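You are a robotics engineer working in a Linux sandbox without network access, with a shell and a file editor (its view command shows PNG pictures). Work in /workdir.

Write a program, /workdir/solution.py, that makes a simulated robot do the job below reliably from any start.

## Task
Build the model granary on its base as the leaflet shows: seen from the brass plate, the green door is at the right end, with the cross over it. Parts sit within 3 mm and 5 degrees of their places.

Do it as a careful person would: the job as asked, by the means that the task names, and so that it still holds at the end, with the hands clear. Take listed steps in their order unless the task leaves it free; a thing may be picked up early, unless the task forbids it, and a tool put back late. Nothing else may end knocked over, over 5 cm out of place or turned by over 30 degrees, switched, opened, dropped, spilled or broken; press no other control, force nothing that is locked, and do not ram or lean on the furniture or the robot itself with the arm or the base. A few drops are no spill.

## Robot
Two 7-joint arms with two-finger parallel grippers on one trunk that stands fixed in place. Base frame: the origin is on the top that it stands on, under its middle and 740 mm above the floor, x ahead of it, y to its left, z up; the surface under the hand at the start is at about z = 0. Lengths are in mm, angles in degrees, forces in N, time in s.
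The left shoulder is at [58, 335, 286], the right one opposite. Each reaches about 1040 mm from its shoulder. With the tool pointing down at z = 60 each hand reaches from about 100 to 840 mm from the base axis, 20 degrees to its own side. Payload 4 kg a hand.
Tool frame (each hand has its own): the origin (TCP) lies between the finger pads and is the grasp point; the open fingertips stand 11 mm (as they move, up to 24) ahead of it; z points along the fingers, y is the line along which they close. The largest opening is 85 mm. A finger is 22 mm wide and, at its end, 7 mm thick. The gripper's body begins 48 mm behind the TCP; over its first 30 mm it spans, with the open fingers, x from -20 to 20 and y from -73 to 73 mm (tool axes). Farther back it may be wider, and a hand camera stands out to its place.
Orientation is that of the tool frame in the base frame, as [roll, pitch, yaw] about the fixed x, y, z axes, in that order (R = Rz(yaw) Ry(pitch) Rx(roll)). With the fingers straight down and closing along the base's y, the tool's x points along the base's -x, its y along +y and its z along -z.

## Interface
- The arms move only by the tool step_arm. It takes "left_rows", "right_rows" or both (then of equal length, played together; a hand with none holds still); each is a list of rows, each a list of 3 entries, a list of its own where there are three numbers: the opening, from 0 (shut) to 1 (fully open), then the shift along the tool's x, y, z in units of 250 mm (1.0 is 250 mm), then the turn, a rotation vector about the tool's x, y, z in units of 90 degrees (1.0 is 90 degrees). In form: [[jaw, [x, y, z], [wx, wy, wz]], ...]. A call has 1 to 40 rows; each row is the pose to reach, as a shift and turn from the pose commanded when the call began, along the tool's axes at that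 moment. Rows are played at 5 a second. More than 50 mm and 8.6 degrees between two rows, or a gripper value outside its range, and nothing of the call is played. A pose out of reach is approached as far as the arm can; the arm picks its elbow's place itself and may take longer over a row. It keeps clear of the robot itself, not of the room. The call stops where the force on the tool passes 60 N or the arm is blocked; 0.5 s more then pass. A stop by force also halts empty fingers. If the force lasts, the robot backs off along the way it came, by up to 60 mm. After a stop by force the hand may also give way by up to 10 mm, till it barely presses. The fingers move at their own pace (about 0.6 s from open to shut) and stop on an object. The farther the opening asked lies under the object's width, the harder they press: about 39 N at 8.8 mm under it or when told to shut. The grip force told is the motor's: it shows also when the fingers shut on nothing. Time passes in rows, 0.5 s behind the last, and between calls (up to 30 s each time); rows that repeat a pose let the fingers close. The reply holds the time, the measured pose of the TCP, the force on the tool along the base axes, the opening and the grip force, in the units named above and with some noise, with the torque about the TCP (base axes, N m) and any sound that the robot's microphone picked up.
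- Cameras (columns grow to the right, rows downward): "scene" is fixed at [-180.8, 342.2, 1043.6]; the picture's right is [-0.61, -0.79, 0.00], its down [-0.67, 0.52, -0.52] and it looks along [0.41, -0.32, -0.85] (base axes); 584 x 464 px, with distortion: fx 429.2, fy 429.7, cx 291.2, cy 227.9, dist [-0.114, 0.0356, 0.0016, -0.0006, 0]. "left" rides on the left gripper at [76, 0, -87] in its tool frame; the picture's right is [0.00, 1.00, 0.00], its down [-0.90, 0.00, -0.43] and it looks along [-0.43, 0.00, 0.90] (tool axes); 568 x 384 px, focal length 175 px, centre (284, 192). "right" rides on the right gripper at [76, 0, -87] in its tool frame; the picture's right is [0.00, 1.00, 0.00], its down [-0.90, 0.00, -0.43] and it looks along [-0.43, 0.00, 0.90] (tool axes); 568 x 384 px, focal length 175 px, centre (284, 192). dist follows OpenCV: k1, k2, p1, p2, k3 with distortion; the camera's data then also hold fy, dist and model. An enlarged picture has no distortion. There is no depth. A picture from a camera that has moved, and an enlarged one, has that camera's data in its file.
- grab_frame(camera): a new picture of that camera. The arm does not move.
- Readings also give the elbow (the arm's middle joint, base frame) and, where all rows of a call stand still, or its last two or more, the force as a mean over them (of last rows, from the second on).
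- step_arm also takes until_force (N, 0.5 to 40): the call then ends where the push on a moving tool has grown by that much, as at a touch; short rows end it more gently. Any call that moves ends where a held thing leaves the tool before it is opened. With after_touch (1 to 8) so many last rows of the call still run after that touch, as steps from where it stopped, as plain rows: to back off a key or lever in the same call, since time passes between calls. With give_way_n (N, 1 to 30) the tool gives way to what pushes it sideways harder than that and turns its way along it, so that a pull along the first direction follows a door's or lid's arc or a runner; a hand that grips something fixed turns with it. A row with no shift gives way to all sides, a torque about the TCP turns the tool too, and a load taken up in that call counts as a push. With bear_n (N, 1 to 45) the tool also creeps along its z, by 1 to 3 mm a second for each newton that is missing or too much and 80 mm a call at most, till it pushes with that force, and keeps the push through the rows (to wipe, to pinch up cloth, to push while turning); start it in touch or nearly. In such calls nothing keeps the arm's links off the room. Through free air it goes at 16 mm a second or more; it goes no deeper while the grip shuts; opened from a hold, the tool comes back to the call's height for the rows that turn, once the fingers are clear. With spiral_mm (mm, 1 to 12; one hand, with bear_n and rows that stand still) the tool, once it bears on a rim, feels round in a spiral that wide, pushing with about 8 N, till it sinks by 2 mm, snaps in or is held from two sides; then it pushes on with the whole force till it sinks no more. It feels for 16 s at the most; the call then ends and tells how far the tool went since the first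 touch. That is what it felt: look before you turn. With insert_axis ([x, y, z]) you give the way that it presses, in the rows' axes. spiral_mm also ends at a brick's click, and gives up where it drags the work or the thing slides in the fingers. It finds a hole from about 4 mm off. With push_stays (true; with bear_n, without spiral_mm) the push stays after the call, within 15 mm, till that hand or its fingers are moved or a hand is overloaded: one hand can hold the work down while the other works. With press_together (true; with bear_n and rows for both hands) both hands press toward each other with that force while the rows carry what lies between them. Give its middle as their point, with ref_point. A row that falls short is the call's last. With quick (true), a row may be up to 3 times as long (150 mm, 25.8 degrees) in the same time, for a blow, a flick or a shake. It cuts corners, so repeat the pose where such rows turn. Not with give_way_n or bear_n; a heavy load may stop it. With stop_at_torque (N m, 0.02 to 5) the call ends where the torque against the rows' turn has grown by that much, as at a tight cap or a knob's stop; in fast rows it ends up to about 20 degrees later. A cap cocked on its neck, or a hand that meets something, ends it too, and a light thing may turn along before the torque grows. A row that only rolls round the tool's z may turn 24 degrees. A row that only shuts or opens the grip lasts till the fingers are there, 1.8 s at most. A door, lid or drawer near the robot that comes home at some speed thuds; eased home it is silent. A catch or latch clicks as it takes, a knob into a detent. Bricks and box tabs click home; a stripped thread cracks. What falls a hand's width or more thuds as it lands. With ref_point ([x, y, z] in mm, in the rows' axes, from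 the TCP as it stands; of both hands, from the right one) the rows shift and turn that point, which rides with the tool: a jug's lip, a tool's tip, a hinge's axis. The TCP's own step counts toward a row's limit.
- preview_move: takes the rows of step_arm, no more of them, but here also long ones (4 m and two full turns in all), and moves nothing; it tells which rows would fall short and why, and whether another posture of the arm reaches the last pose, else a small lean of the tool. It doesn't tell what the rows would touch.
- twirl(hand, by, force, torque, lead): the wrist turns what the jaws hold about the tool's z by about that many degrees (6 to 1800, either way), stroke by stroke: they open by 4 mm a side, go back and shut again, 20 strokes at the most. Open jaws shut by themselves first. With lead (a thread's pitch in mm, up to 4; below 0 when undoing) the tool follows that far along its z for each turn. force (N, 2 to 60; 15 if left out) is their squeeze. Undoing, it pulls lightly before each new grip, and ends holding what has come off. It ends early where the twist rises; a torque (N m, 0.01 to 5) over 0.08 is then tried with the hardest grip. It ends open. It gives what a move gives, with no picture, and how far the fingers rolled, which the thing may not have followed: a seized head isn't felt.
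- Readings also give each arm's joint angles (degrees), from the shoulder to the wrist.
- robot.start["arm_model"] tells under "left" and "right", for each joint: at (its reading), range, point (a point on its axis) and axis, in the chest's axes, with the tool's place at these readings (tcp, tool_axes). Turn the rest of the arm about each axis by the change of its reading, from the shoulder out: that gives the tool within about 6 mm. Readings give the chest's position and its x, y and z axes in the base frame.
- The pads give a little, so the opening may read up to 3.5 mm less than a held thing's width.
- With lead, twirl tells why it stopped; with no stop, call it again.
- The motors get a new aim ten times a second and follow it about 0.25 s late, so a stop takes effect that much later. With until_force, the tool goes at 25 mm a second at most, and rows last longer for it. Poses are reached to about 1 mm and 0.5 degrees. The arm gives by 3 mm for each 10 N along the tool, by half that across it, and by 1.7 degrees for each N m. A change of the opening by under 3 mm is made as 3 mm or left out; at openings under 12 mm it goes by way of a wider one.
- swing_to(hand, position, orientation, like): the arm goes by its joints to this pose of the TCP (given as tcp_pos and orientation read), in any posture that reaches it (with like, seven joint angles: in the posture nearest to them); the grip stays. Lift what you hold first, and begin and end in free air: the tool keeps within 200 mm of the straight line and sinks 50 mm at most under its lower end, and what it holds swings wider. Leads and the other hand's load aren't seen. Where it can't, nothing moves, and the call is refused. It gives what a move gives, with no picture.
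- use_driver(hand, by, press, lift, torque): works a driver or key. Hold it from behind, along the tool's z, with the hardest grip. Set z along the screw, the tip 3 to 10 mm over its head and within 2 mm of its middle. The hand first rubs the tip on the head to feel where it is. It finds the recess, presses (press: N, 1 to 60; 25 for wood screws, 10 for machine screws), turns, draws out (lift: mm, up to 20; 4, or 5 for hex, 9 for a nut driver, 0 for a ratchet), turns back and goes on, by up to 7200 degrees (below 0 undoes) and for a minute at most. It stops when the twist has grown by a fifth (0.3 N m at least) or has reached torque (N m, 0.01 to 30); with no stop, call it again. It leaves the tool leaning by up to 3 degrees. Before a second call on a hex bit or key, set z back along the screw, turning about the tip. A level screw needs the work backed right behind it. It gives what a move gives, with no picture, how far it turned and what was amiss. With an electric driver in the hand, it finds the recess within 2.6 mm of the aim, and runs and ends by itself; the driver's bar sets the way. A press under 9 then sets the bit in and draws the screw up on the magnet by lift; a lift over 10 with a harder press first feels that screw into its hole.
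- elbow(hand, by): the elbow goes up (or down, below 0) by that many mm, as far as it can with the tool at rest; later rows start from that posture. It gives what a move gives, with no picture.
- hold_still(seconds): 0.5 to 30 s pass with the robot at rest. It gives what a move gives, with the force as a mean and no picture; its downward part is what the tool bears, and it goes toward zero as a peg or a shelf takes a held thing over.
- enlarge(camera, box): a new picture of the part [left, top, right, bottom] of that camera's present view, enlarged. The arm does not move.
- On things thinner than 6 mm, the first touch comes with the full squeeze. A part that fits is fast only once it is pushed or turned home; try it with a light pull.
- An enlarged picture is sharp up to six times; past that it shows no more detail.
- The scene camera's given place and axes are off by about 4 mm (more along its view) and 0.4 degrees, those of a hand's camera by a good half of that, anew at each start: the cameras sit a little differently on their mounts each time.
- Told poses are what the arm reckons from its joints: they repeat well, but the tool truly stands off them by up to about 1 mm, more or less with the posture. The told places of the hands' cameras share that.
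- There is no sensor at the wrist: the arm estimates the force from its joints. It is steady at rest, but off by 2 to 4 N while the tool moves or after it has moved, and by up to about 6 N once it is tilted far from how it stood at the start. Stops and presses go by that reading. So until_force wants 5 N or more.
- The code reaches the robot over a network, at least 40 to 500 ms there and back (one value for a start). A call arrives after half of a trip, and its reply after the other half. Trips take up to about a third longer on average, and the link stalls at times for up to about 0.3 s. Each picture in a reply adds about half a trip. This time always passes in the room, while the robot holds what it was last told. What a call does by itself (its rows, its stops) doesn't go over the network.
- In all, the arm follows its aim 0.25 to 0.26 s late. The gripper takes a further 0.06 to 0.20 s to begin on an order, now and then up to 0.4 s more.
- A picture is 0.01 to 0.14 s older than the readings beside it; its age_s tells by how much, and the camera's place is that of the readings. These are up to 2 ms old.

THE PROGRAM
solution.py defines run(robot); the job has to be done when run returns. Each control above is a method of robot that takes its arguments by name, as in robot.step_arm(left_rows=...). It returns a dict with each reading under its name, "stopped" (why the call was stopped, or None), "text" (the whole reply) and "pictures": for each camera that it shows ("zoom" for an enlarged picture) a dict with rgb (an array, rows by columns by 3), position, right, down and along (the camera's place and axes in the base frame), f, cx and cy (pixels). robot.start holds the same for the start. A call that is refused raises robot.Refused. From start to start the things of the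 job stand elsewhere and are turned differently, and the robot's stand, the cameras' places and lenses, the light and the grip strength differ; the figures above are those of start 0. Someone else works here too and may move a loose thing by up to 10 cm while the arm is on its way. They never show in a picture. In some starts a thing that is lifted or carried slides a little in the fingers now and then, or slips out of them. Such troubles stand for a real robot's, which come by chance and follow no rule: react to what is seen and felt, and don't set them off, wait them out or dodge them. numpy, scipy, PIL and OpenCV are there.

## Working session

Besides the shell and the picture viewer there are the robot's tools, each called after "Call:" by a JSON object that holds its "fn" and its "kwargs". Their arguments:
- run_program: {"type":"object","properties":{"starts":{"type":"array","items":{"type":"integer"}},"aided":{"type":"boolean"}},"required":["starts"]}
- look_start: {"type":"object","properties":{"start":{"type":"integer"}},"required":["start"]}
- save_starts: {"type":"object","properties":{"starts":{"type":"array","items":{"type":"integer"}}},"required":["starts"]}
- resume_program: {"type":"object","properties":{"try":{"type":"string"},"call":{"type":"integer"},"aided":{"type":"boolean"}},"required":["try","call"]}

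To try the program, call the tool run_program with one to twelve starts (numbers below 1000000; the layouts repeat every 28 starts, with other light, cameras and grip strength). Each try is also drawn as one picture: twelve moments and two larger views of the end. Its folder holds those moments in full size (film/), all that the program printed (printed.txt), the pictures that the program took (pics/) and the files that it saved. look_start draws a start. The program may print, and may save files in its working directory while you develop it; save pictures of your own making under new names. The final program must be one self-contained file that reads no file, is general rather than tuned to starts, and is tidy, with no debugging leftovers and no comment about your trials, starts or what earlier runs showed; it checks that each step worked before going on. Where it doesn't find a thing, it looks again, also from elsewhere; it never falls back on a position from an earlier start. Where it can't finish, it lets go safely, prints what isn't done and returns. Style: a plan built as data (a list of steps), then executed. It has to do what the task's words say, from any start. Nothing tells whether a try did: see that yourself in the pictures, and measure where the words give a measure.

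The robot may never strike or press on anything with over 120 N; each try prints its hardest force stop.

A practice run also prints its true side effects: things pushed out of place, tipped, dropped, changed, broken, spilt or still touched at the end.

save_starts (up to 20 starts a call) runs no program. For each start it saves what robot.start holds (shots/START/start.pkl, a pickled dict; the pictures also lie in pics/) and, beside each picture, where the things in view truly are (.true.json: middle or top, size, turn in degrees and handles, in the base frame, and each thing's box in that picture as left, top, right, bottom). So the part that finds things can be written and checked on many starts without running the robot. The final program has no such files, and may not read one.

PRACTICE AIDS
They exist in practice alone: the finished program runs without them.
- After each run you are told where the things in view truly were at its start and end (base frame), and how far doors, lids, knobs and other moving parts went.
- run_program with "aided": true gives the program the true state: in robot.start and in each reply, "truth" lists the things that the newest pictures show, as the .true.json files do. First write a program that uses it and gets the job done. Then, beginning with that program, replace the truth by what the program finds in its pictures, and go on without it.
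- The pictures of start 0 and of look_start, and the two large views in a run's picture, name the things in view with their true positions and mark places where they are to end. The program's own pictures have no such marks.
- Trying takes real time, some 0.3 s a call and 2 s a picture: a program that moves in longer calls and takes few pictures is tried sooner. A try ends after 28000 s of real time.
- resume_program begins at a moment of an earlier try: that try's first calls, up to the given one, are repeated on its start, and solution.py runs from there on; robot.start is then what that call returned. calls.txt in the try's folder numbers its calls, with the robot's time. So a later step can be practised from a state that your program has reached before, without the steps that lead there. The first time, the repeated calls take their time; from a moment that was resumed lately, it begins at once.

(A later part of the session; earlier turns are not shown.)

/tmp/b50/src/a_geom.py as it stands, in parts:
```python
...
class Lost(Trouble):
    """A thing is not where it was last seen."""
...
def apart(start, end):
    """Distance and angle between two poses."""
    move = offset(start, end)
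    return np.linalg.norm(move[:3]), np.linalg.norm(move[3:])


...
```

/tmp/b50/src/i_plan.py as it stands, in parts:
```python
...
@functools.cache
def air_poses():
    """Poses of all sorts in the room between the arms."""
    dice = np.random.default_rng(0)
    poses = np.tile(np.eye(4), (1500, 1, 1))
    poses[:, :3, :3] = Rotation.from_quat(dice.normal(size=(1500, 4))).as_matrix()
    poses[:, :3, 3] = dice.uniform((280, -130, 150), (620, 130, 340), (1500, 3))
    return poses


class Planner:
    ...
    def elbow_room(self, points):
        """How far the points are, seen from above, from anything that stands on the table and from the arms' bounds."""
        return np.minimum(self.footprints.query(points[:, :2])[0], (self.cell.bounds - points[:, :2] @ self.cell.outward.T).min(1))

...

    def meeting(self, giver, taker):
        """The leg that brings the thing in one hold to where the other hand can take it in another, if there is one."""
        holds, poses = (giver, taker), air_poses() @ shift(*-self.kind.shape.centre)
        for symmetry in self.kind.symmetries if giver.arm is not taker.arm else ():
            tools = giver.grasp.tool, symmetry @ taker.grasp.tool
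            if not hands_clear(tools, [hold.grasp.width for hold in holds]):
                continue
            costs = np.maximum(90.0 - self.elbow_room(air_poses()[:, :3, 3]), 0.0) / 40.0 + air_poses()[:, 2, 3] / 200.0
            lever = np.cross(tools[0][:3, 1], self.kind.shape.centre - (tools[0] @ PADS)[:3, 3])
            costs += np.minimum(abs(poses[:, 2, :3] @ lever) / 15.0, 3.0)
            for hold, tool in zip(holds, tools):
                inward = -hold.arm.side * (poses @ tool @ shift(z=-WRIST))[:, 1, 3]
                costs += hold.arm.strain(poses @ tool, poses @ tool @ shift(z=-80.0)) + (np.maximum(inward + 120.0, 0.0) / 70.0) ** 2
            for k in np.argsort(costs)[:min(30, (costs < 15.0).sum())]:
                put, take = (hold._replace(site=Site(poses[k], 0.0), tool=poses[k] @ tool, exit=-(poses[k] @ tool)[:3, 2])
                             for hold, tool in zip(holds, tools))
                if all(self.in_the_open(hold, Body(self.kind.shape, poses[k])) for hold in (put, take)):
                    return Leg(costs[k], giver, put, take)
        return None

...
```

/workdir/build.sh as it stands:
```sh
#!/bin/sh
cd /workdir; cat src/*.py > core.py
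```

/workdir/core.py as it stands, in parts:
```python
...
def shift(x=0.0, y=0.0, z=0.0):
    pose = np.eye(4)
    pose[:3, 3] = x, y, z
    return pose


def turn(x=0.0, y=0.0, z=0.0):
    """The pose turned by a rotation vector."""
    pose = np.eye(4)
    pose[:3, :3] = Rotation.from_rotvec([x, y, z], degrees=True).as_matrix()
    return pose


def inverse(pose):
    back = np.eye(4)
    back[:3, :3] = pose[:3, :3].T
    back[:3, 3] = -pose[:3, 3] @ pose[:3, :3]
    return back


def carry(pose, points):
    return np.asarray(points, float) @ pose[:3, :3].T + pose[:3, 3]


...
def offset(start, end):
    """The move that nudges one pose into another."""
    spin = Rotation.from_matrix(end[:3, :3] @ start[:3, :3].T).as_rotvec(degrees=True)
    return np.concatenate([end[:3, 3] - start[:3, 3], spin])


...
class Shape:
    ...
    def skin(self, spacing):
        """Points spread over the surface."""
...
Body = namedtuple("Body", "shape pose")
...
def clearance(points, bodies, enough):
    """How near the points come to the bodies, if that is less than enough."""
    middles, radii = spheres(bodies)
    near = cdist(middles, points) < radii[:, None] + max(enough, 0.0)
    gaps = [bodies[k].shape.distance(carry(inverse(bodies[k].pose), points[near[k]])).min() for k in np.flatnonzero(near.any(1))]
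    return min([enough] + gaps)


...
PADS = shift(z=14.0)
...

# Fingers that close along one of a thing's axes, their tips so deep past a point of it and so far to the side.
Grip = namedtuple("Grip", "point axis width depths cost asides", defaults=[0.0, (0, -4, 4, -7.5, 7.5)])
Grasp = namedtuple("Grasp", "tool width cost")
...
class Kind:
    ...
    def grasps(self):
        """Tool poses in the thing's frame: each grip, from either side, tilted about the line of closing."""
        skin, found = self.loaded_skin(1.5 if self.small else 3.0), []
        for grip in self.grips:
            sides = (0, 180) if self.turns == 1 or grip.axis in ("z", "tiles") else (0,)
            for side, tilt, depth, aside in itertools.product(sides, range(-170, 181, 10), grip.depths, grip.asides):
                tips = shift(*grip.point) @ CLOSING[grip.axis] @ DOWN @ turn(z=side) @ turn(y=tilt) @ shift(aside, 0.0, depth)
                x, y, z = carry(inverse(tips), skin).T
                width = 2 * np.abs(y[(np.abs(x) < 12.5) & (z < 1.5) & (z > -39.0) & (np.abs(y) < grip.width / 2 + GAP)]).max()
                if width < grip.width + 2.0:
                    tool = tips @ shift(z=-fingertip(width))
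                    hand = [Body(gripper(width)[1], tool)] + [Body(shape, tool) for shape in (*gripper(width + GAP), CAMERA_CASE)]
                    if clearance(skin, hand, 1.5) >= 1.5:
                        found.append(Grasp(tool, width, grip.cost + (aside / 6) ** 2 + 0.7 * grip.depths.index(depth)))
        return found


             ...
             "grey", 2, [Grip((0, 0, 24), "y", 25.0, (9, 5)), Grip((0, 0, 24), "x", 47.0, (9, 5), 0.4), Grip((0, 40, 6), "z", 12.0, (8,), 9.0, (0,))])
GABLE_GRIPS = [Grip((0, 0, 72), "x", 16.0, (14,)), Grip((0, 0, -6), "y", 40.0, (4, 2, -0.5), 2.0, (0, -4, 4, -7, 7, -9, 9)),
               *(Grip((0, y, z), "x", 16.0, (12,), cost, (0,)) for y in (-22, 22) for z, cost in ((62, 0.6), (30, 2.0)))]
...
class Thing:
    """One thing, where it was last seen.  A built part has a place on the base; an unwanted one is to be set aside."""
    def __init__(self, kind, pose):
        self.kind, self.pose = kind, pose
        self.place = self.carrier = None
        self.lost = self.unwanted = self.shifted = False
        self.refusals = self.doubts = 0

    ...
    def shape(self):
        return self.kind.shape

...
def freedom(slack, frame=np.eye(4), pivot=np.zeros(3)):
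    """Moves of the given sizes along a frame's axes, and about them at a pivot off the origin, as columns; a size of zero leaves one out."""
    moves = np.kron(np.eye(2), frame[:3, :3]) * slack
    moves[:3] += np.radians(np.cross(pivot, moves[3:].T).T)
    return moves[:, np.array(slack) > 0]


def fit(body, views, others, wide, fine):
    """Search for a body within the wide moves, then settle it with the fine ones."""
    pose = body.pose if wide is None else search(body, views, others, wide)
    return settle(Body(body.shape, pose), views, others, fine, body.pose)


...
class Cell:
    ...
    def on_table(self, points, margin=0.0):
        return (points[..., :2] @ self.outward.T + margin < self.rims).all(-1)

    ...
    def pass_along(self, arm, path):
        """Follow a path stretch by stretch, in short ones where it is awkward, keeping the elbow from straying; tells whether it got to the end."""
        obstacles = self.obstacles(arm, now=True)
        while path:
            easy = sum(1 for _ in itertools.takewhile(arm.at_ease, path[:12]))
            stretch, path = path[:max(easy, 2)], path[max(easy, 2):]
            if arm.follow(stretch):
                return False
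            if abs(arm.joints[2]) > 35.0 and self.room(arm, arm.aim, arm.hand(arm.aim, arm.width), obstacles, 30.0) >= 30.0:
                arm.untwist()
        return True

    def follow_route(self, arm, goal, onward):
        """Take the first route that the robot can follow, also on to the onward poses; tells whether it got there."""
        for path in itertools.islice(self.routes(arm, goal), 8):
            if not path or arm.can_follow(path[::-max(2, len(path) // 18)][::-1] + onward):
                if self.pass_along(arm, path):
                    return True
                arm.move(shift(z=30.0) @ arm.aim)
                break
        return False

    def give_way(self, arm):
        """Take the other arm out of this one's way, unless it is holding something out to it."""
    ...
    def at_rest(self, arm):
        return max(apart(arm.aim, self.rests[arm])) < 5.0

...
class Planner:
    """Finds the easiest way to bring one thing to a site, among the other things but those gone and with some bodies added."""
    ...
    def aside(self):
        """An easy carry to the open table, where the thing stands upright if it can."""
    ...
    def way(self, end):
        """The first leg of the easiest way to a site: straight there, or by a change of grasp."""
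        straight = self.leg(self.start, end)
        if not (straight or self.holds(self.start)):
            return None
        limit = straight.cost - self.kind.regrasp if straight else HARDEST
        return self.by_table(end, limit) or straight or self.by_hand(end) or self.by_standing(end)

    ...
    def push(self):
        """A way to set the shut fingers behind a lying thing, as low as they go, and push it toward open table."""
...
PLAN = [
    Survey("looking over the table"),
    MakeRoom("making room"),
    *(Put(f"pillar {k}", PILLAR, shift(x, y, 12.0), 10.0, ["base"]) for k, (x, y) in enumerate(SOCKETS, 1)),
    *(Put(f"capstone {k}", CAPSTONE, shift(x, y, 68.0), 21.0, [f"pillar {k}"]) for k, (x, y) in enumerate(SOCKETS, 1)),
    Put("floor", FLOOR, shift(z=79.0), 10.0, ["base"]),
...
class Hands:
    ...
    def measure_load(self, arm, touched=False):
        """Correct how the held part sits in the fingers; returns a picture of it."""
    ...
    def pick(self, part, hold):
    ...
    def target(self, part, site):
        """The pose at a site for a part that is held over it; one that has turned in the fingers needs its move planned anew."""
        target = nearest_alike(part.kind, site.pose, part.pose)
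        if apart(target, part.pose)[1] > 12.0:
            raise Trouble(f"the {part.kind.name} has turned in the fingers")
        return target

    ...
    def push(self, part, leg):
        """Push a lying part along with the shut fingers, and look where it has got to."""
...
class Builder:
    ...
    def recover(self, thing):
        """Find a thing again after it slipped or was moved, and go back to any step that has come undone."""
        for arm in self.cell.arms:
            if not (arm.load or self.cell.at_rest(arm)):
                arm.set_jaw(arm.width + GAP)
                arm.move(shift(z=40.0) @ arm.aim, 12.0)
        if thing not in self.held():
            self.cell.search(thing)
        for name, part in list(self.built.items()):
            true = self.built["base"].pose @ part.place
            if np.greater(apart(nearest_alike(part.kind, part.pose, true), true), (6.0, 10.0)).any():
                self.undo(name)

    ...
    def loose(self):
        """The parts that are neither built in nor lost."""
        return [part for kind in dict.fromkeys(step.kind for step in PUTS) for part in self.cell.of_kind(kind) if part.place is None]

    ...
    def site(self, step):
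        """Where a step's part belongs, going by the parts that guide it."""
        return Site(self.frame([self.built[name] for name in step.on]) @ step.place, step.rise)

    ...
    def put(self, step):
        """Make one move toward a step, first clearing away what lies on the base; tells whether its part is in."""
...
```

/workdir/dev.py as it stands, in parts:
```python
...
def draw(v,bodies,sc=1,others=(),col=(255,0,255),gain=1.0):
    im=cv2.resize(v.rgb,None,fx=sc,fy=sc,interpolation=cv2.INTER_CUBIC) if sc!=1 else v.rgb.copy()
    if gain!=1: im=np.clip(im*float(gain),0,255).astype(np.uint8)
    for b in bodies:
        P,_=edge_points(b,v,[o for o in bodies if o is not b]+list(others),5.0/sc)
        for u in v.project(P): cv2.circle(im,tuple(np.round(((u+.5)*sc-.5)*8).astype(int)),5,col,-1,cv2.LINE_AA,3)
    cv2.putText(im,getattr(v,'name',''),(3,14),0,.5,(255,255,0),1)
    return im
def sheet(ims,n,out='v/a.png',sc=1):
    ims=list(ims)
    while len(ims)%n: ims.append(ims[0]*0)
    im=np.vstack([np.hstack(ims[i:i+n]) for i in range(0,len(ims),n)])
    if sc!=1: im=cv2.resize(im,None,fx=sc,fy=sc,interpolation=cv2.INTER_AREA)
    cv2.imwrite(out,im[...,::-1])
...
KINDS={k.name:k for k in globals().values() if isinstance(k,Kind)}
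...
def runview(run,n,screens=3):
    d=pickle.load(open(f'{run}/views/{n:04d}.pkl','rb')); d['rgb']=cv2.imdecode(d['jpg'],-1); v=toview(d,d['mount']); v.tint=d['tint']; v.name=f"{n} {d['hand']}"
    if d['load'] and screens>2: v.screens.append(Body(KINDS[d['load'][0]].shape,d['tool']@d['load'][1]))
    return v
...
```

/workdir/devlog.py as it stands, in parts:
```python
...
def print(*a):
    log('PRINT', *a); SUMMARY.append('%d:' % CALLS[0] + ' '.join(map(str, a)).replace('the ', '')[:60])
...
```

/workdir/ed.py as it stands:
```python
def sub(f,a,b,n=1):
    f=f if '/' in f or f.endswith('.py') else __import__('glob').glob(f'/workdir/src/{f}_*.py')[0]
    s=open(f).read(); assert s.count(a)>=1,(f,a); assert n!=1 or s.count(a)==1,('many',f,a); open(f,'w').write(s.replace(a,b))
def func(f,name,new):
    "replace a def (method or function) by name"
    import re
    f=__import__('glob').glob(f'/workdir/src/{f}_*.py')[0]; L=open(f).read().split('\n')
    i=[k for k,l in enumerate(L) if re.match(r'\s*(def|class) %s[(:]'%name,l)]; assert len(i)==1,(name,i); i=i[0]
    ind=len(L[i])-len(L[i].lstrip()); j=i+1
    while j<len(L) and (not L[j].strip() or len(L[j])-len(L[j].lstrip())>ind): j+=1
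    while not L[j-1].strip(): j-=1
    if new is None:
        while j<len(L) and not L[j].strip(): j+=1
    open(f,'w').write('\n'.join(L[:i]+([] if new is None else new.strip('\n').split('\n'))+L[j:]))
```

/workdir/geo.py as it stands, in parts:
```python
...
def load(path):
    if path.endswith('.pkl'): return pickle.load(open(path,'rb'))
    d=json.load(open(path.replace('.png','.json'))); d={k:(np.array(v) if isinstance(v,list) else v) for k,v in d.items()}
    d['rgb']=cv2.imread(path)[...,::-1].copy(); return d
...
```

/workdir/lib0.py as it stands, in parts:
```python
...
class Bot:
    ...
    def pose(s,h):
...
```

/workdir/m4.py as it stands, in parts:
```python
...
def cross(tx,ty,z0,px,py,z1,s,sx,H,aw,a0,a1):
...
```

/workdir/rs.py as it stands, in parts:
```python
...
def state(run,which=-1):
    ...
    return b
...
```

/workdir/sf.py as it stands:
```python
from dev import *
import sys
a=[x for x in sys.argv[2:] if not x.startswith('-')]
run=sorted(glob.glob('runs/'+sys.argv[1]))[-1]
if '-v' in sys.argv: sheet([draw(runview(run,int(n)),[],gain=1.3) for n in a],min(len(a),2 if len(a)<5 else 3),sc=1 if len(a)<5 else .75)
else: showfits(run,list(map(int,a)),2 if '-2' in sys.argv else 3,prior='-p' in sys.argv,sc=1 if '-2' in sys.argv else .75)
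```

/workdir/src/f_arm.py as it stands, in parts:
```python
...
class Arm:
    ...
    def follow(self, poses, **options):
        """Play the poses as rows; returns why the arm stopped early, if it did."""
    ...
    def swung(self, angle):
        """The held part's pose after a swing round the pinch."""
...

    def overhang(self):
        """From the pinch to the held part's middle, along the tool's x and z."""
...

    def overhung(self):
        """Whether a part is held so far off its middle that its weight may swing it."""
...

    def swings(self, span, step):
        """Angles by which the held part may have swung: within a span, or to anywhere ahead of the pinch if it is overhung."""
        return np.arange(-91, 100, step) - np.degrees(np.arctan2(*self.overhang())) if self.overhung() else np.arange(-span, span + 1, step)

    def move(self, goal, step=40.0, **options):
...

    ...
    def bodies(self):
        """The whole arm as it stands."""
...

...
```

View /workdir/v/a.png

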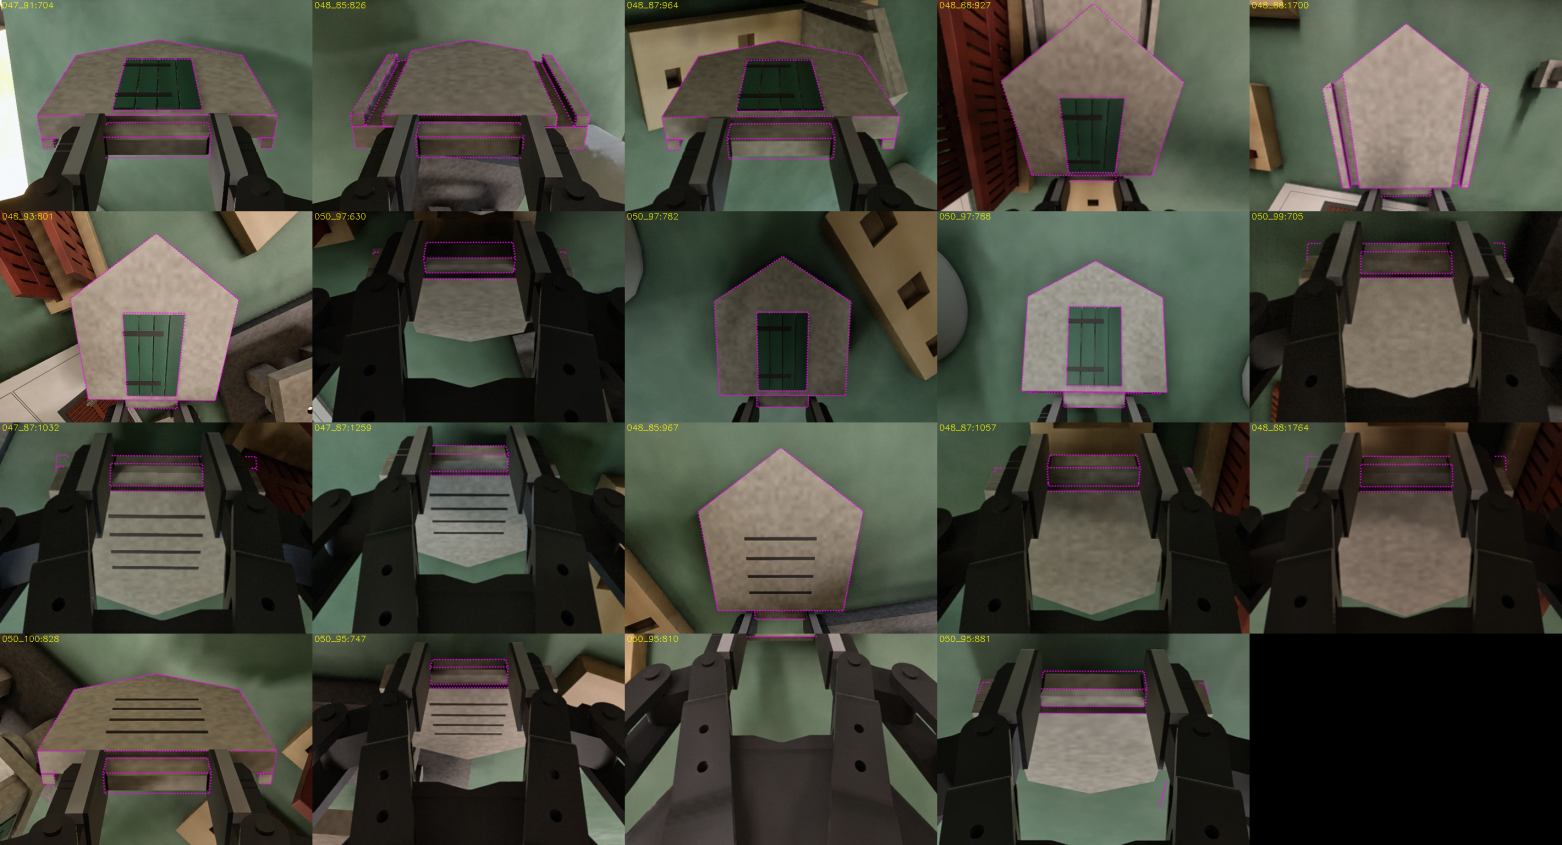

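```bash
cd /workdir && export OMP_NUM_THREADS=1 && cat > t105.py <<'EOF'
from dev import *
class A(Arm):
    def __init__(s): pass
def mk(run,n):
    d=pickle.load(open(f"{run}/views/{n:04d}.pkl",'rb'))
    a=A(); a.load=Thing(KINDS[d['load'][0]],None); a.held=d['load'][1]; a.width=d['width']; a.pose=d['tool']; a.run,a.n=run,n; a.name=d['hand']; return a
ims=[]
for c in '050_97:630 050_99:705 047_87:1032 047_87:1259 048_87:1057 048_88:1764 050_95:747 050_95:881'.split():
    r,n=c.split(':'); run='runs/'+r.replace('_','_start'); a=mk(run,int(n)); pads=a.pose@PADS
    for back in (0,8,12):
        v=runview(run,int(n)); v.screens=[v.screens[0],Body(v.screens[1].shape,a.pose@shift(z=-back))]
        R=[]
        for g in [0,*a.swings(26,13)]:
            s=a.swung(g); f=fit(Body(a.load.shape,s),[v],[],*(freedom(k,pads,(pads-s)[:3,3]) for k in ((4,.7,5,1,8,1),(2,.5,2,1,3,1))))
            R.append((f.support,f.count,offset(a.held,inverse(a.pose)@f.pose)[4],f))
        print(c,back,'prior %.2f n%d @%.0f'%R[0][:3],['%.2f n%d @%.0f'%x[:3] for x in sorted(R,key=lambda x:-x[0])[:4]])
        if back==8: v.name=c; ims.append(draw(v,[Body(a.load.shape,R[0][3].pose)]))
sheet(ims,4,sc=.7)
EOF
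python3 t105.py
```

```text
050_97:630 0 prior 0.50 n110 @2 ['0.61 n113 @11', '0.51 n127 @180', '0.50 n110 @2', '0.47 n121 @162']
050_97:630 8 prior 0.45 n152 @5 ['0.47 n124 @54', '0.46 n167 @22', '0.45 n152 @5', '0.45 n144 @180']
050_97:630 12 prior 0.47 n192 @5 ['0.47 n124 @54', '0.47 n192 @5', '0.47 n192 @5', '0.46 n178 @22']
050_99:705 0 prior 0.43 n114 @-2 ['0.59 n120 @56', '0.59 n121 @57', '0.44 n114 @-3', '0.43 n114 @-2']
050_99:705 8 prior 0.40 n167 @0 ['0.56 n129 @56', '0.55 n131 @57', '0.41 n142 @-0', '0.40 n167 @0']
050_99:705 12 prior 0.41 n190 @0 ['0.56 n129 @56', '0.55 n131 @57', '0.41 n191 @0', '0.41 n190 @0']
047_87:1032 0 prior 0.46 n115 @-3 ['0.59 n130 @54', '0.53 n112 @-4', '0.53 n135 @13', '0.50 n184 @35']
047_87:1032 8 prior 0.56 n161 @0 ['0.58 n135 @54', '0.56 n161 @0', '0.56 n164 @-0', '0.50 n198 @35']
047_87:1032 12 prior 0.57 n167 @0 ['0.58 n135 @54', '0.58 n167 @0', '0.57 n167 @0', '0.50 n196 @35']
047_87:1259 0 prior 0.65 n93 @1 ['0.65 n93 @1', '0.61 n97 @8', '0.56 n106 @64', '0.54 n146 @47']
047_87:1259 8 prior 0.62 n114 @3 ['0.62 n114 @3', '0.56 n121 @7', '0.54 n111 @64', '0.52 n156 @47']
047_87:1259 12 prior 0.54 n145 @8 ['0.56 n141 @16', '0.54 n111 @64', '0.54 n145 @8', '0.53 n157 @47']
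048_87:1057 0 prior 0.35 n113 @-2 ['0.39 n122 @51', '0.36 n113 @-2', '0.35 n113 @-2', '0.32 n147 @142']
048_87:1057 8 prior 0.47 n178 @0 ['0.47 n178 @0', '0.46 n185 @0', '0.36 n132 @51', '0.32 n147 @142']
048_87:1057 12 prior 0.45 n190 @-0 ['0.45 n190 @-0', '0.45 n190 @-0', '0.36 n132 @51', '0.32 n147 @142']
048_88:1764 0 prior 0.39 n114 @-2 ['0.48 n121 @54', '0.40 n86 @166', '0.40 n112 @-3', '0.39 n114 @-2']
048_88:1764 8 prior 0.42 n171 @-0 ['0.46 n126 @54', '0.46 n164 @0', '0.42 n171 @-0', '0.37 n121 @140']
048_88:1764 12 prior 0.47 n195 @0 ['0.48 n195 @-0', '0.47 n195 @0', '0.46 n126 @54', '0.37 n121 @140']
050_95:747 0 prior 0.59 n88 @1 ['0.62 n92 @4', '0.60 n98 @17', '0.59 n88 @1', '0.51 n126 @35']
050_95:747 8 prior 0.49 n114 @1 ['0.58 n119 @11', '0.58 n123 @13', '0.52 n140 @26', '0.49 n114 @1']
050_95:747 12 prior 0.58 n138 @12 ['0.60 n139 @12', '0.58 n138 @12', '0.53 n143 @26', '0.52 n145 @26']
050_95:881 0 prior 0.58 n140 @-0 ['0.58 n140 @-0', '0.58 n140 @-0', '0.56 n135 @43', '0.53 n105 @148']
050_95:881 8 prior 0.38 n183 @-6 ['0.53 n105 @148', '0.51 n196 @10', '0.48 n109 @165', '0.47 n184 @18']
050_95:881 12 prior 0.40 n213 @-8 ['0.53 n105 @148', '0.49 n184 @-13', '0.49 n199 @10', '0.48 n109 @165']
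```

View /workdir/v/a.png

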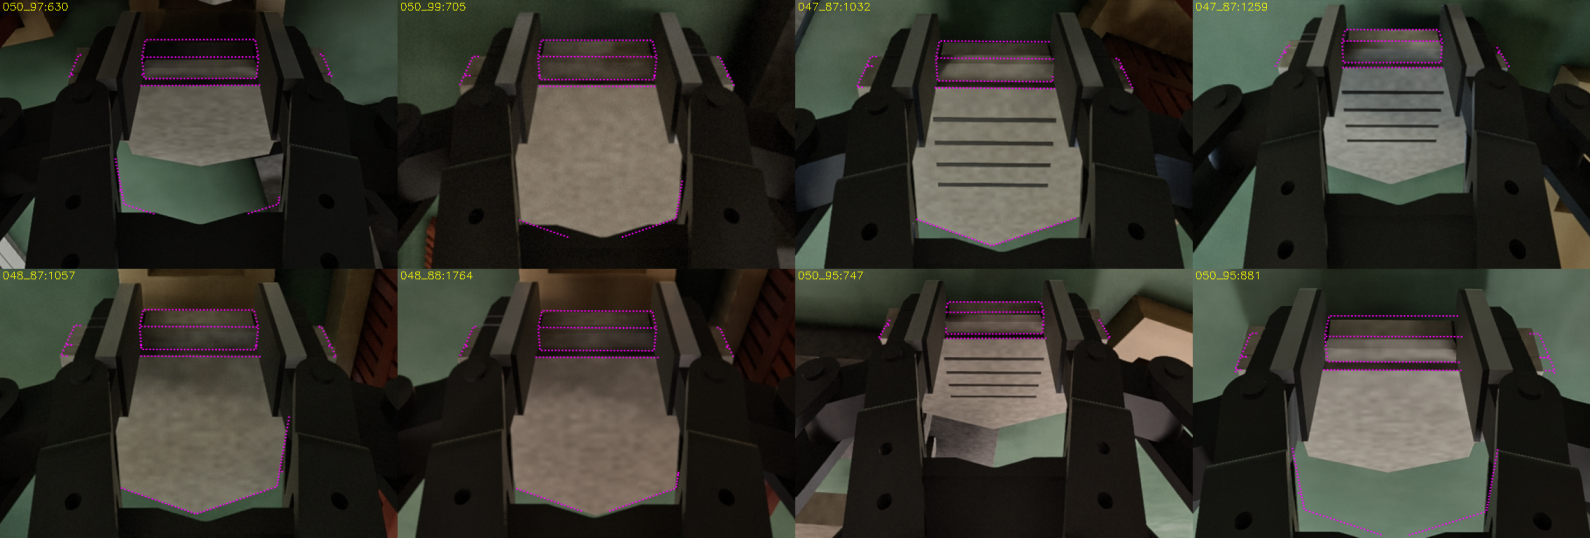

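```bash
cd /workdir && export OMP_NUM_THREADS=1 && cat > /tmp/p.py <<'EOF'
from ed import *
sub('f','''        """Angles by which the held part may have swung: within a span, or to anywhere ahead of the pinch if it is overhung."""
        return np.arange(-91, 100, step) - np.degrees(np.arctan2(*self.overhang())) if self.overhung() else np.arange(-span, span + 1, step)
''','''        """Angles by which the held part may have swung: a span either way, or if overhung from a span past the fingers right up to the camera."""
        return np.arange(-span, 121, step) - np.degrees(np.arctan2(*self.overhang())) if self.overhung() else np.arange(-span, span + 1, step)
''')
sub('c','''# Fingers that close along one of a thing's axes, their tips so deep past a point of it and so far to the side.
Grip = namedtuple("Grip", "point axis width depths cost asides", defaults=[0.0, (0, -4, 4, -7.5, 7.5)])''',
'''# Fingers that close along one of a thing's axes, their tips so deep past a point of it and so far to the side, tilted about that axis.
Grip = namedtuple("Grip", "point axis width depths cost asides tilts", defaults=[0.0, (0, -4, 4, -7.5, 7.5), range(-170, 181, 10)])''')
sub('c','itertools.product(sides, range(-170, 181, 10), grip.depths','itertools.product(sides, grip.tilts, grip.depths')
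sub('c','(4, 2, -0.5), 2.0, (0, -4, 4, -7, 7, -9, 9)),','(4, 2, -0.5), 2.0, (0, -4, 4, -7, 7, -9, 9), range(0, 181, 10)),')
sub('c','self.lost = self.unwanted = self.shifted = False','self.lost = self.unwanted = self.shifted = self.turned = False')
sub('k','''        if apart(target, part.pose)[1] > 12.0:
            raise''','''        part.turned = apart(target, part.pose)[1] > 12.0
        if part.turned:
            raise''')
func('i','air_poses','''def air_poses(attitude=None):
    """Poses in the room between the arms: of all sorts, or else in one attitude at any heading."""
    dice = np.random.default_rng(0)
    poses, spins = np.tile(np.eye(4), (1500, 1, 1)), dice.normal(size=(1500, 4))
    poses[:, :3, :3] = Rotation.from_quat(spins).as_matrix() if attitude is None else Rotation.from_quat(spins * [0, 0, 1, 1]).as_matrix() @ attitude
    poses[:, :3, 3] = dice.uniform((280, -130, 150), (620, 130, 340), (1500, 3))
    return poses
''')
sub('i','''    def meeting(self, giver, taker):
        """The leg that brings the thing in one hold to where the other hand can take it in another, if there is one."""
        holds, poses = (giver, taker), air_poses() @ shift(*-self.kind.shape.centre)
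''','''    def meeting(self, giver, taker):
        """The leg that brings the thing in one hold to where the other hand can take it in another.  What dangles is not tilted for it."""
        dangles = self.thing.turned and giver.arm.overhung()
        middles = air_poses(self.thing.pose[:3, :3] if dangles else None)
        holds, poses = (giver, taker), middles @ shift(*-self.kind.shape.centre)
''')
sub('i','''self.elbow_room(air_poses()[:, :3, 3]), 0.0) / 40.0 + air_poses()[:, 2, 3] / 200.0''','''self.elbow_room(middles[:, :3, 3]), 0.0) / 40.0 + middles[:, 2, 3] / 200.0''')
sub('i','''            costs += np.minimum(abs(poses[:, 2, :3] @ lever) / 15.0, 3.0)
''','''            beside, above = (poses[:, 2, :3] @ one for one in (lever, np.cross(lever, tools[0][:3, 1])))
            costs += np.minimum(np.hypot(beside, np.maximum(above, 0.0)) / 15.0, 3.0)
''')
sub('h','''        """Follow a path stretch by stretch, in short ones where it is awkward, keeping the elbow from straying; tells whether it got to the end."""
        obstacles = self.obstacles(arm, now=True)
''','''        """Follow a path stretch by stretch, in short ones where it is awkward, keeping the elbow from straying; tells whether it got to the end.
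        A part that may swing is carried slowly and by feel."""
        obstacles, options = self.obstacles(arm, now=True), {"until_force": 15.0} if arm.overhung() else {}
''')
sub('h','if arm.follow(stretch):','if arm.follow(stretch, **options):')
sub('h','''                arm.move(shift(z=30.0) @ arm.aim)
                break
''','''                arm.move(shift(z=30.0) @ arm.aim)
                if arm.overhung():
                    raise Lost(arm.load, "was stopped on its way")
                break
''')
sub('l','''            if not (arm.load or self.cell.at_rest(arm)):
''','''            if arm.load is thing:
                self.hands.measure_load(arm)
            elif not (arm.load or self.cell.at_rest(arm)):
''')
EOF
PYTHONPATH=. python3 /tmp/p.py && sed -n 30,48p src/i_plan.py && grep -n "class Lost" -A14 src/a_geom.py && sh build.sh; cat mc.py; cat mc2.py
```

```text
    hands = [closing_hand(tool, width) + [Body(CAMERA_CASE, tool)] for tool, width in zip(tools, widths)]
    return all(clearance(carry(pose, shape.skin(12.0 if shape.radius > 100 else 4.0)), other, 9.0) >= 9.0
               for one, other in (hands, hands[::-1]) for shape, pose in one)


@functools.cache
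def air_poses(attitude=None):
    """Poses in the room between the arms: of all sorts, or else in one attitude at any heading."""
    dice = np.random.default_rng(0)
    poses, spins = np.tile(np.eye(4), (1500, 1, 1)), dice.normal(size=(1500, 4))
    poses[:, :3, :3] = Rotation.from_quat(spins).as_matrix() if attitude is None else Rotation.from_quat(spins * [0, 0, 1, 1]).as_matrix() @ attitude
    poses[:, :3, 3] = dice.uniform((280, -130, 150), (620, 130, 340), (1500, 3))
    return poses


class Planner:
    """Finds the easiest way to bring one thing to a site, among the other things but those gone and with some bodies added."""

    def __init__(self, cell, thing, gone=(), added=()):
35:class Lost(Trouble):
36-    """A thing is not where it was last seen."""
37-
38-    def __init__(self, thing, how="is not where it was"):
39-        super().__init__(f"the {thing.kind.name} {how}")
40-        self.thing = thing
41-
42-
43-# ---------------------------------------------------------------- poses
44-
45-def shift(x=0.0, y=0.0, z=0.0):
46-    pose = np.eye(4)
47-    pose[:3, 3] = x, y, z
48-    return pose
49-
"mc.py SEED : random landings, does the planner find a move?"
from rs import *
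import time,os
seed=int(sys.argv[1]); dice=np.random.default_rng(seed)
names=sys.argv[2].split(',') if len(sys.argv)>2 else ['pillar_5','capstone_4','floor','door_gable','plain_gable','back_wall','roof','cross','pinnacle']
for run in sorted(glob.glob('/workdir/runs/041_*')):
    run=os.path.basename(run)
    for name in names:
        fs=sorted(glob.glob(f'/workdir/runs/{run}/states/????_{name}.pkl'))
        if not fs: continue
        b=state(run,os.path.basename(fs[0])[:-4]); c=b.cell; step=PLAN[b.done]; site=b.site(step)
        part=min((p for p in b.loose() if p.kind is step.kind),key=lambda p:apart(p.pose,site.pose)[0])
        others=c.bodies(part)+[Body(a.column,np.eye(4)) for a in c.arms]
        k=dice.integers(len(part.kind.rests)) if dice.random()<.3 or len(part.kind.rests)==1 else dice.integers(1,len(part.kind.rests))
        while True:
            p=(part.pose[:3,3]+(site.pose[:3,3]-part.pose[:3,3])*dice.random()+dice.normal(size=3)*55)*[1,1,0]
            pose=shift(*p)@turn(z=dice.uniform(0,360))@part.kind.rests[k]; skin=carry(pose,part.shape.skin(3.0))
            if clearance(skin,others,5.)>0 and c.on_table(skin).all(): break
        part.pose,part.carrier=pose,None; t=time.time(); pl=Planner(c,part)
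        leg=pl.way(site); what='none'
        if leg: what='hand' if leg.taker else 'straight' if leg.put.site is site else 'table'
        elif pl.aside(): what='ASIDE'
        elif pl.push(): what='PUSH'
        else: what='NONE holds %d'%len(pl.holds(pl.start))
        print(run,name,k,what,'%.0fs'%(time.time()-t),p.round(),(inverse(b.built['base'].pose)@pose)[:2,3].round(),'gap %.0f'%clearance(skin,others,99.),flush=True)
        if what[0].isupper(): pickle.dump((run,os.path.basename(fs[0])[:-4],c.things.index(part),pose),open(f'/workdir/v/mc_{seed}_{run}_{name}.pkl','wb'))
"failing landings again, following pushes and neighbours as if they went to plan"
from rs import *
import time
for f in sorted(glob.glob('/workdir/v/mc_'+sys.argv[1]+'.pkl')):
    run,st,k,pose=pickle.load(open(f,'rb')); b=state(run,st); c=b.cell; step=PLAN[b.done]; site=b.site(step); part=c.things[k]
    part.pose,part.carrier=pose,None; out=[]; t=time.time()
    for _ in range(4):
        pl=Planner(c,part)
        if pl.way(site): out.append('ok'); break
        if leg:=pl.aside(): out.append('aside'); part.pose=leg.put.site.pose; continue
        def push(p,leg): out.append('push%.0f'%apart(leg.pick.tool,leg.put.tool)[0]); p.pose=shift(*(leg.put.tool-leg.pick.tool)[:3,3])@p.pose
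        b.hands.push=push
        try: b.clear_way(part)
        except Trouble: out.append('STUCK ways %d near %s'%(len(pl.open_ways()),[(o.kind.name,round(g)) for o in c.things if o is not part and (g:=clearance(carry(part.pose,part.shape.skin(5.)),[o.body],99.))<70])); break
        for o in c.things:
            if o.unwanted:
                o.unwanted=False; leg=Planner(c,o).aside(); out.append('move '+o.kind.name+('' if leg else ' FAIL'))
                if leg: o.pose=leg.put.site.pose; o.carrier=None
    print(f[14:-4],out,'%.0fs'%(time.time()-t),flush=True)
```

```bash
cd /workdir && export OMP_NUM_THREADS=1 && cat > /tmp/p.py <<'EOF'
from ed import *
sub('i','@functools.cache\ndef air_poses','def air_poses')
sub('h','''                if arm.overhung():
                    raise Lost''','''                if arm.overhung():
                    arm.shunned.append(goal)
                    raise Lost''')
EOF
PYTHONPATH=. python3 /tmp/p.py && sh build.sh; cat > t106.py <<'EOF'
"random flat gables: first move; then, dangling from the fingers, the next"
from rs import *
import time,os
seed=int(sys.argv[1]); dice=np.random.default_rng(seed)
for run in sorted(glob.glob('/workdir/runs/041_*')):
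    run=os.path.basename(run)
    for name in ['door_gable','plain_gable']:
        fs=sorted(glob.glob(f'/workdir/runs/{run}/states/????_{name}.pkl'))
        if not fs: continue
        b=state(run,os.path.basename(fs[0])[:-4]); c=b.cell; step=PLAN[b.done]; site=b.site(step)
        part=min((p for p in b.loose() if p.kind is step.kind),key=lambda p:apart(p.pose,site.pose)[0])
        others=c.bodies(part)+[Body(a.column,np.eye(4)) for a in c.arms]
        k=dice.integers(1,3)
        while True:
            p=(part.pose[:3,3]+(site.pose[:3,3]-part.pose[:3,3])*dice.random()+dice.normal(size=3)*55)*[1,1,0]
            pose=shift(*p)@turn(z=dice.uniform(0,360))@part.kind.rests[k]; skin=carry(pose,part.shape.skin(3.0))
            if clearance(skin,others,5.)>0 and c.on_table(skin).all(): break
        part.pose,part.carrier=pose,None; t=time.time(); pl=Planner(c,part); part.turned=False
        leg=pl.way(site); what='none'; more=''
        if leg: what='hand' if leg.taker else 'straight' if leg.put.site is site else 'table'
        elif pl.aside(): what='ASIDE'
        elif pl.push(): what='PUSH'
        else: what='NONE holds %d'%len(pl.holds(pl.start))
        if what=='hand':
            a=leg.pick.arm; a.load,a.grasp,a.width=part,leg.pick.grasp,40; a.held=inverse(leg.pick.tool)@pose; a.pose=a.aim=leg.put.tool
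            g=min(range(-180,180,5),key=lambda g: carry(a.swung(g),part.shape.centre)[2]); part.pose=a.swung(g); a.held=inverse(a.pose)@part.pose; part.turned=True
            l2=Planner(c,part).way(site); more='axis z %.1f swing %d to %.0f: '%(a.pose[2,1],g,np.degrees(np.arctan2(*a.overhang())))+('none' if not l2 else 'hand %.1f tool z %s'%(l2.cost,l2.taker.grasp.tool[:3,2].round(1)) if l2.taker else 'table')
        print(run,name,k,what,'%.0fs'%(time.time()-t),more,flush=True)
EOF
grep -n "def restore" -A22 devlog.py; grep -n "def keep" -A10 devlog.py; (timeout 550 python3 t106.py 1 > /tmp/o1 2>&1 & timeout 550 python3 t106.py 2 > /tmp/o2 2>&1; wait; cat /tmp/o1 /tmp/o2)
```

```text
86:def restore(robot, start, S):
87-    robot.start = start
88-    b = Builder(robot); c = b.cell
89-    c.things = [Thing(KINDS[n], p) for n, p, _, _ in S['things']]
90-    for t, (_, _, place, k) in zip(c.things, S['things']): t.place, t.carrier = place, None if k is None else c.things[k]
91-    [setattr(t, 'lost', l) or setattr(t, 'sunk', 12.0 * bool(t.carrier)) for t, l in zip(c.things, S['lost'])]; [t.__dict__.update(d) for t, d in zip(c.things, S.get('more', ()))]; b.built = {n: c.things[k] for n, k in S['built'].items()}
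92-    c.__dict__.update(S['cell']); c.rests = dict(zip(c.arms, S['rests']))
93-    for a, d in zip(c.arms, S['arms']):
94-        a.__dict__.update(d); a.load = None if d['load'] is None else c.things[d['load']]; a.grasp = d['grasp'] and Grasp(*d['grasp'])
95-    CALLS[0] = S['calls']; b.done = S.get('done', next((k for k, st in enumerate(PLAN) if isinstance(st, Put) and st.name not in b.built), len(PLAN)))
96-    return b
97-def keep(b, name):
98-    if name == 'end': pickle.dump(TRUTH, open('truth.pkl', 'wb'))
99-    os.makedirs('states', exist_ok=True); pickle.dump(snapshot(b), open('states/%04d_%s.pkl' % (CALLS[0], name.replace(' ', '_')), 'wb'))
100-wrap_method(Builder, 'centre', lambda s, step: (keep(s, step.name), log('STEP', step.name)), lambda s, r, step: log(' centred', [offset(s.built['base'].pose @ s.built[n].place, s.built[n].pose) for n in step.group[:1]]))
101-wrap_method(Arm, 'untwist', lambda s: log('   untwist', s.name, s.joints.round()), lambda s, r: log('        ->', s.joints.round()))
97:def keep(b, name):
98-    if name == 'end': pickle.dump(TRUTH, open('truth.pkl', 'wb'))
99-    os.makedirs('states', exist_ok=True); pickle.dump(snapshot(b), open('states/%04d_%s.pkl' % (CALLS[0], name.replace(' ', '_')), 'wb'))
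100-wrap_method(Builder, 'centre', lambda s, step: (keep(s, step.name), log('STEP', step.name)), lambda s, r, step: log(' centred', [offset(s.built['base'].pose @ s.built[n].place, s.built[n].pose) for n in step.group[:1]]))
101-wrap_method(Arm, 'untwist', lambda s: log('   untwist', s.name, s.joints.round()), lambda s, r: log('        ->', s.joints.round()))
041_start63 door_gable 1 hand 17s axis z -0.4 swing -145 to -52: none
041_start63 plain_gable 2 PUSH 3s 
041_start64 door_gable 2 hand 8s axis z -0.2 swing -125 to -33: hand 3.6 tool z [-0.   0.9 -0.3]
041_start64 plain_gable 1 hand 7s axis z 1.0 swing -25 to 64: hand 3.2 tool z [ 0.  0. -1.]
041_start65 door_gable 1 hand 8s axis z 1.0 swing -180 to -89: hand 3.8 tool z [-0.   0.5 -0.9]
041_start65 plain_gable 1 PUSH 5s 
041_start66 door_gable 1 PUSH 16s 
041_start66 plain_gable 2 hand 6s axis z -0.8 swing -125 to -33: hand 3.9 tool z [-0.   0.3 -0.9]
041_start67 door_gable 2 PUSH 2s 
041_start67 plain_gable 2 hand 8s axis z 0.6 swing -135 to -43: hand 3.0 tool z [ 0. -1. -0.]
041_start68 door_gable 2 hand 17s axis z -0.9 swing 150 to -119: none
041_start68 plain_gable 2 hand 16s axis z -0.9 swing 150 to -119: none
041_start69 door_gable 1 hand 17s axis z -1.0 swing 70 to 144: none
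041_start69 plain_gable 2 PUSH 12s 
041_start70 door_gable 1 PUSH 2s 
041_start70 plain_gable 1 hand 7s axis z 0.0 swing -135 to -32: hand 4.3 tool z [-0.   0.9 -0.3]
041_start71 door_gable 1 PUSH 43s 
041_start71 plain_gable 1 PUSH 36s 
041_start72 door_gable 2 hand 6s axis z -0.8 swing -125 to -33: hand 4.4 tool z [-0.   0.3 -0.9]
041_start72 plain_gable 2 hand 7s axis z -0.0 swing -130 to -27: hand 4.5 tool z [-0.  1. -0.]
041_start73 door_gable 2 hand 7s axis z 0.8 swing -105 to -5: hand 2.3 tool z [ 0. -1. -0.]
041_start73 plain_gable 2 PUSH 22s 
041_start74 door_gable 2 hand 7s axis z 0.4 swing -100 to -28: hand 3.6 tool z [ 0.  -0.9 -0.3]
041_start74 plain_gable 2 hand 8s axis z 0.6 swing -105 to -5: hand 2.4 tool z [ 0. -1. -0.]
041_start63 door_gable 2 hand 8s axis z -0.8 swing -125 to -33: hand 3.1 tool z [-0.   0.8 -0.6]
041_start63 plain_gable 1 hand 8s axis z -0.4 swing -145 to -52: hand 2.9 tool z [ 0. -1. -0.]
041_start64 door_gable 1 PUSH 2s 
041_start64 plain_gable 2 hand 8s axis z 0.2 swing -140 to -48: hand 3.0 tool z [ 0. -1. -0.]
041_start65 door_gable 2 PUSH 2s 
041_start65 plain_gable 2 hand 8s axis z -0.8 swing -110 to -19: hand 3.8 tool z [-0.   0.5 -0.9]
041_start66 door_gable 2 PUSH 1s 
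041_start66 plain_gable 1 PUSH 2s 
041_start67 door_gable 2 hand 7s axis z -0.8 swing -70 to 19: hand 3.4 tool z [-0.   0.5 -0.9]
041_start67 plain_gable 2 PUSH 3s 
041_start68 door_gable 1 PUSH 12s 
041_start68 plain_gable 2 hand 16s axis z -0.9 swing 150 to -119: none
041_start69 door_gable 2 PUSH 6s 
041_start69 plain_gable 1 PUSH 5s 
041_start70 door_gable 1 NONE holds 0 25s 
041_start70 plain_gable 2 hand 6s axis z -0.8 swing -110 to -19: hand 3.1 tool z [-0.   0.5 -0.9]
041_start71 door_gable 1 hand 8s axis z 0.7 swing -145 to -52: hand 4.1 tool z [-0.   0.8 -0.6]
041_start71 plain_gable 2 hand 8s axis z -0.2 swing -105 to -14: hand 3.1 tool z [-0.   0.9 -0.3]
041_start72 door_gable 2 hand 6s axis z -0.8 swing -125 to -33: hand 4.4 tool z [-0.   0.3 -0.9]
041_start72 plain_gable 2 hand 7s axis z -0.8 swing -125 to -33: hand 4.0 tool z [-0.   0.6 -0.8]
041_start73 door_gable 1 PUSH 10s 
041_start73 plain_gable 2 hand 7s axis z 0.8 swing -105 to -14: hand 3.8 tool z [ 0.  -0.3 -0.9]
041_start74 door_gable 2 hand 7s axis z -0.8 swing -110 to -19: hand 3.5 tool z [-0.   0.5 -0.9]
041_start74 plain_gable 1 PUSH 13s 
```

```bash
cd /workdir && export OMP_NUM_THREADS=1 && sed 's/^seed=/DOOR_GABLE.grips[1]=DOOR_GABLE.grips[1]._replace(tilts=range(-170,181,10))\nseed=/' t106.py > /tmp/t106b.py && (PYTHONPATH=. timeout 550 python3 /tmp/t106b.py 1 > /tmp/o1b 2>&1 & PYTHONPATH=. timeout 550 python3 /tmp/t106b.py 2 > /tmp/o2b 2>&1; wait; cat /tmp/o1b /tmp/o2b | cut -d' ' -f4 | sort | uniq -c;  cat /tmp/o1 /tmp/o2 | cut -d' ' -f4 | sort | uniq -c)
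```

```text
     10 
      2 "/tmp/t106b.py",
      2 "/workdir/rs.py",
      2 "core+devlog",
      2 call
      2 named
      1 NONE
     19 PUSH
     28 hand
```

```bash
cd /workdir && ls runs/050_start77 runs/050_start77/film; cat lg.sh; grep -n "FORCED\|floor" runs/050_start77/log.txt | tail -40 | cut -c1-200
```

```text
runs/050_start77:
calls.txt
film
film.png
fits.pkl
log.txt
pics
printed.txt
replies.txt
solution.py
start.pkl
states
truth.pkl
views

runs/050_start77/film:
00_0s.png
01_23s.png
02_62s.png
03_89s.png
04_156s.png
05_196s.png
06_271s.png
07_342s.png
08_474s.png
09_589s.png
10_768s.png
11_827s.png
#!/bin/sh
# lg.sh RUN from to
awk -v a=$2 -v b=$3 '{n=substr($1,2)+0} n>=a&&n<=b' runs/$1/log.txt | grep -v untwist | grep -v -- '-> \[' | grep -v STEP | python3 -c "
import sys,re
L=[re.sub(r'\s+',' ',l).strip() for l in sys.stdin]; out=[]
for l in L:
    l=re.sub(r'the force on the tool changed by.*','touch',l); l=re.sub(r'^\[(\d+) \d+s\]',r'\1',l); l=re.sub(r'(?<!su )(-?\d+\.\d*)',lambda m:'%g'%(round(float(m.group(1)),1)+0),l).replace('[ ','[').replace(' ]',']').replace('sight_whole','load').replace('fitted','load').replace('slid_down','load').replace('swung_by','load').replace('swung','load').replace(' moved','')
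    if ' load ' in l and out and ' load ' in out[-1] and l.split()[0]==out[-1].split()[0]: out[-1]+=' '+re.search(r'su 0(\S+)',l).group(1)
    else: out.append(l[:140])
print('\n'.join(out))"
511:[608 730s] STEP floor
512:[608 730s]  pick floor [ 174.55 -162.2     0.  ] right cost 0.2 tilt 20 width 25.0 rise 0 exit [0. 0. 1.]
517:[622 755s]    fit#339 measure floor moved [ 1.7  -0.11  0.61  0.    0.    0.07] su 0.85 n 504
521:[628 761s]    fit#340 slid_down floor moved [-0.08 -0.03 -0.7  -0.07  0.03  0.02] su 0.78 n 199
522:[628 761s]    fit#341 slid_down floor moved [-0.26 -0.01  8.9  -0.03 -0.02  0.01] su 0.75 n 197
523:[628 761s]    fit#342 slid_down floor moved [ 0.17  0.04  2.39 -0.02  0.01  0.04] su 0.19 n 191
524:[628 761s]    fit#343 swung_by floor moved [ 0.06 -0.06 -0.68 -0.08  0.19  0.04] su 0.76 n 196
525:[628 761s] STEP floor
526:[631 765s]    FORCED DROP
528:[632 769s]    SLIP floor at [299.48 118.24 125.33] width 14.3
529:[632 769s] PRINT floor: the floor slipped out of the fingers
530:[634 771s]  search floor [299.48 118.24 125.33]
533:[657 798s]  found floor [290.39  96.86  52.29] up [-0.1  -0.33 -0.94] lost []
534:[657 798s] STEP floor
535:[657 798s] PRINT floor: the floor cannot be moved
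536:[657 798s] STEP floor
537:[657 798s] PRINT floor: the floor cannot be moved
538:[657 798s] STEP floor
539:[657 798s] PRINT floor: the floor cannot be moved
540:[657 798s] STEP floor
541:[657 798s] PRINT floor: the floor cannot be moved
542:[657 798s] STEP floor
543:[657 798s] PRINT floor: the floor cannot be moved
544:[657 798s] STEP floor
545:[657 798s] PRINT floor: the floor cannot be moved
546:[657 798s] STEP floor
547:[657 798s] PRINT floor: the floor cannot be moved
548:[657 798s] STEP floor
549:[657 798s] PRINT floor: the floor cannot be moved
550:[657 798s] STEP floor
551:[657 798s] PRINT floor: the floor cannot be moved
552:[657 798s] STEP floor
553:[657 798s] PRINT floor: the floor cannot be moved
554:[657 798s] STEP floor
555:[657 798s] PRINT floor: the floor cannot be moved
556:[657 798s] STEP floor
557:[657 798s] PRINT floor: the floor cannot be moved
558:[657 798s] STEP floor
559:[657 798s] PRINT floor: the floor cannot be moved
560:[657 798s] PRINT Stopped: no way is left for floor.  Not done: floor, door gable, plain gable, front wall, back wall, centring the floor, roof, cross, pinnacle, centring the roof.
```

```bash
cd /workdir && export OMP_NUM_THREADS=1 && cp /tmp/t106b.py t106b.py && (timeout 550 python3 t106b.py 1 > /tmp/o1b 2>&1 & timeout 550 python3 t106b.py 2 > /tmp/o2b 2>&1; wait; cat /tmp/o1b /tmp/o2b | cut -d' ' -f4 | sort | uniq -c); ls runs/050_start77/views | tail -12; python3 sf.py 050_start77 $(ls runs/050_start77/views | tail -8 | sed 's/.pkl//; s/^0*//' | tr '\n' ' ') -v
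```

```text
      1 NONE
     19 PUSH
     28 hand
0608.pkl
0619.pkl
0622.pkl
0628.pkl
0638.pkl
0639.pkl
0642.pkl
0643.pkl
0650.pkl
0651.pkl
0656.pkl
0657.pkl
```

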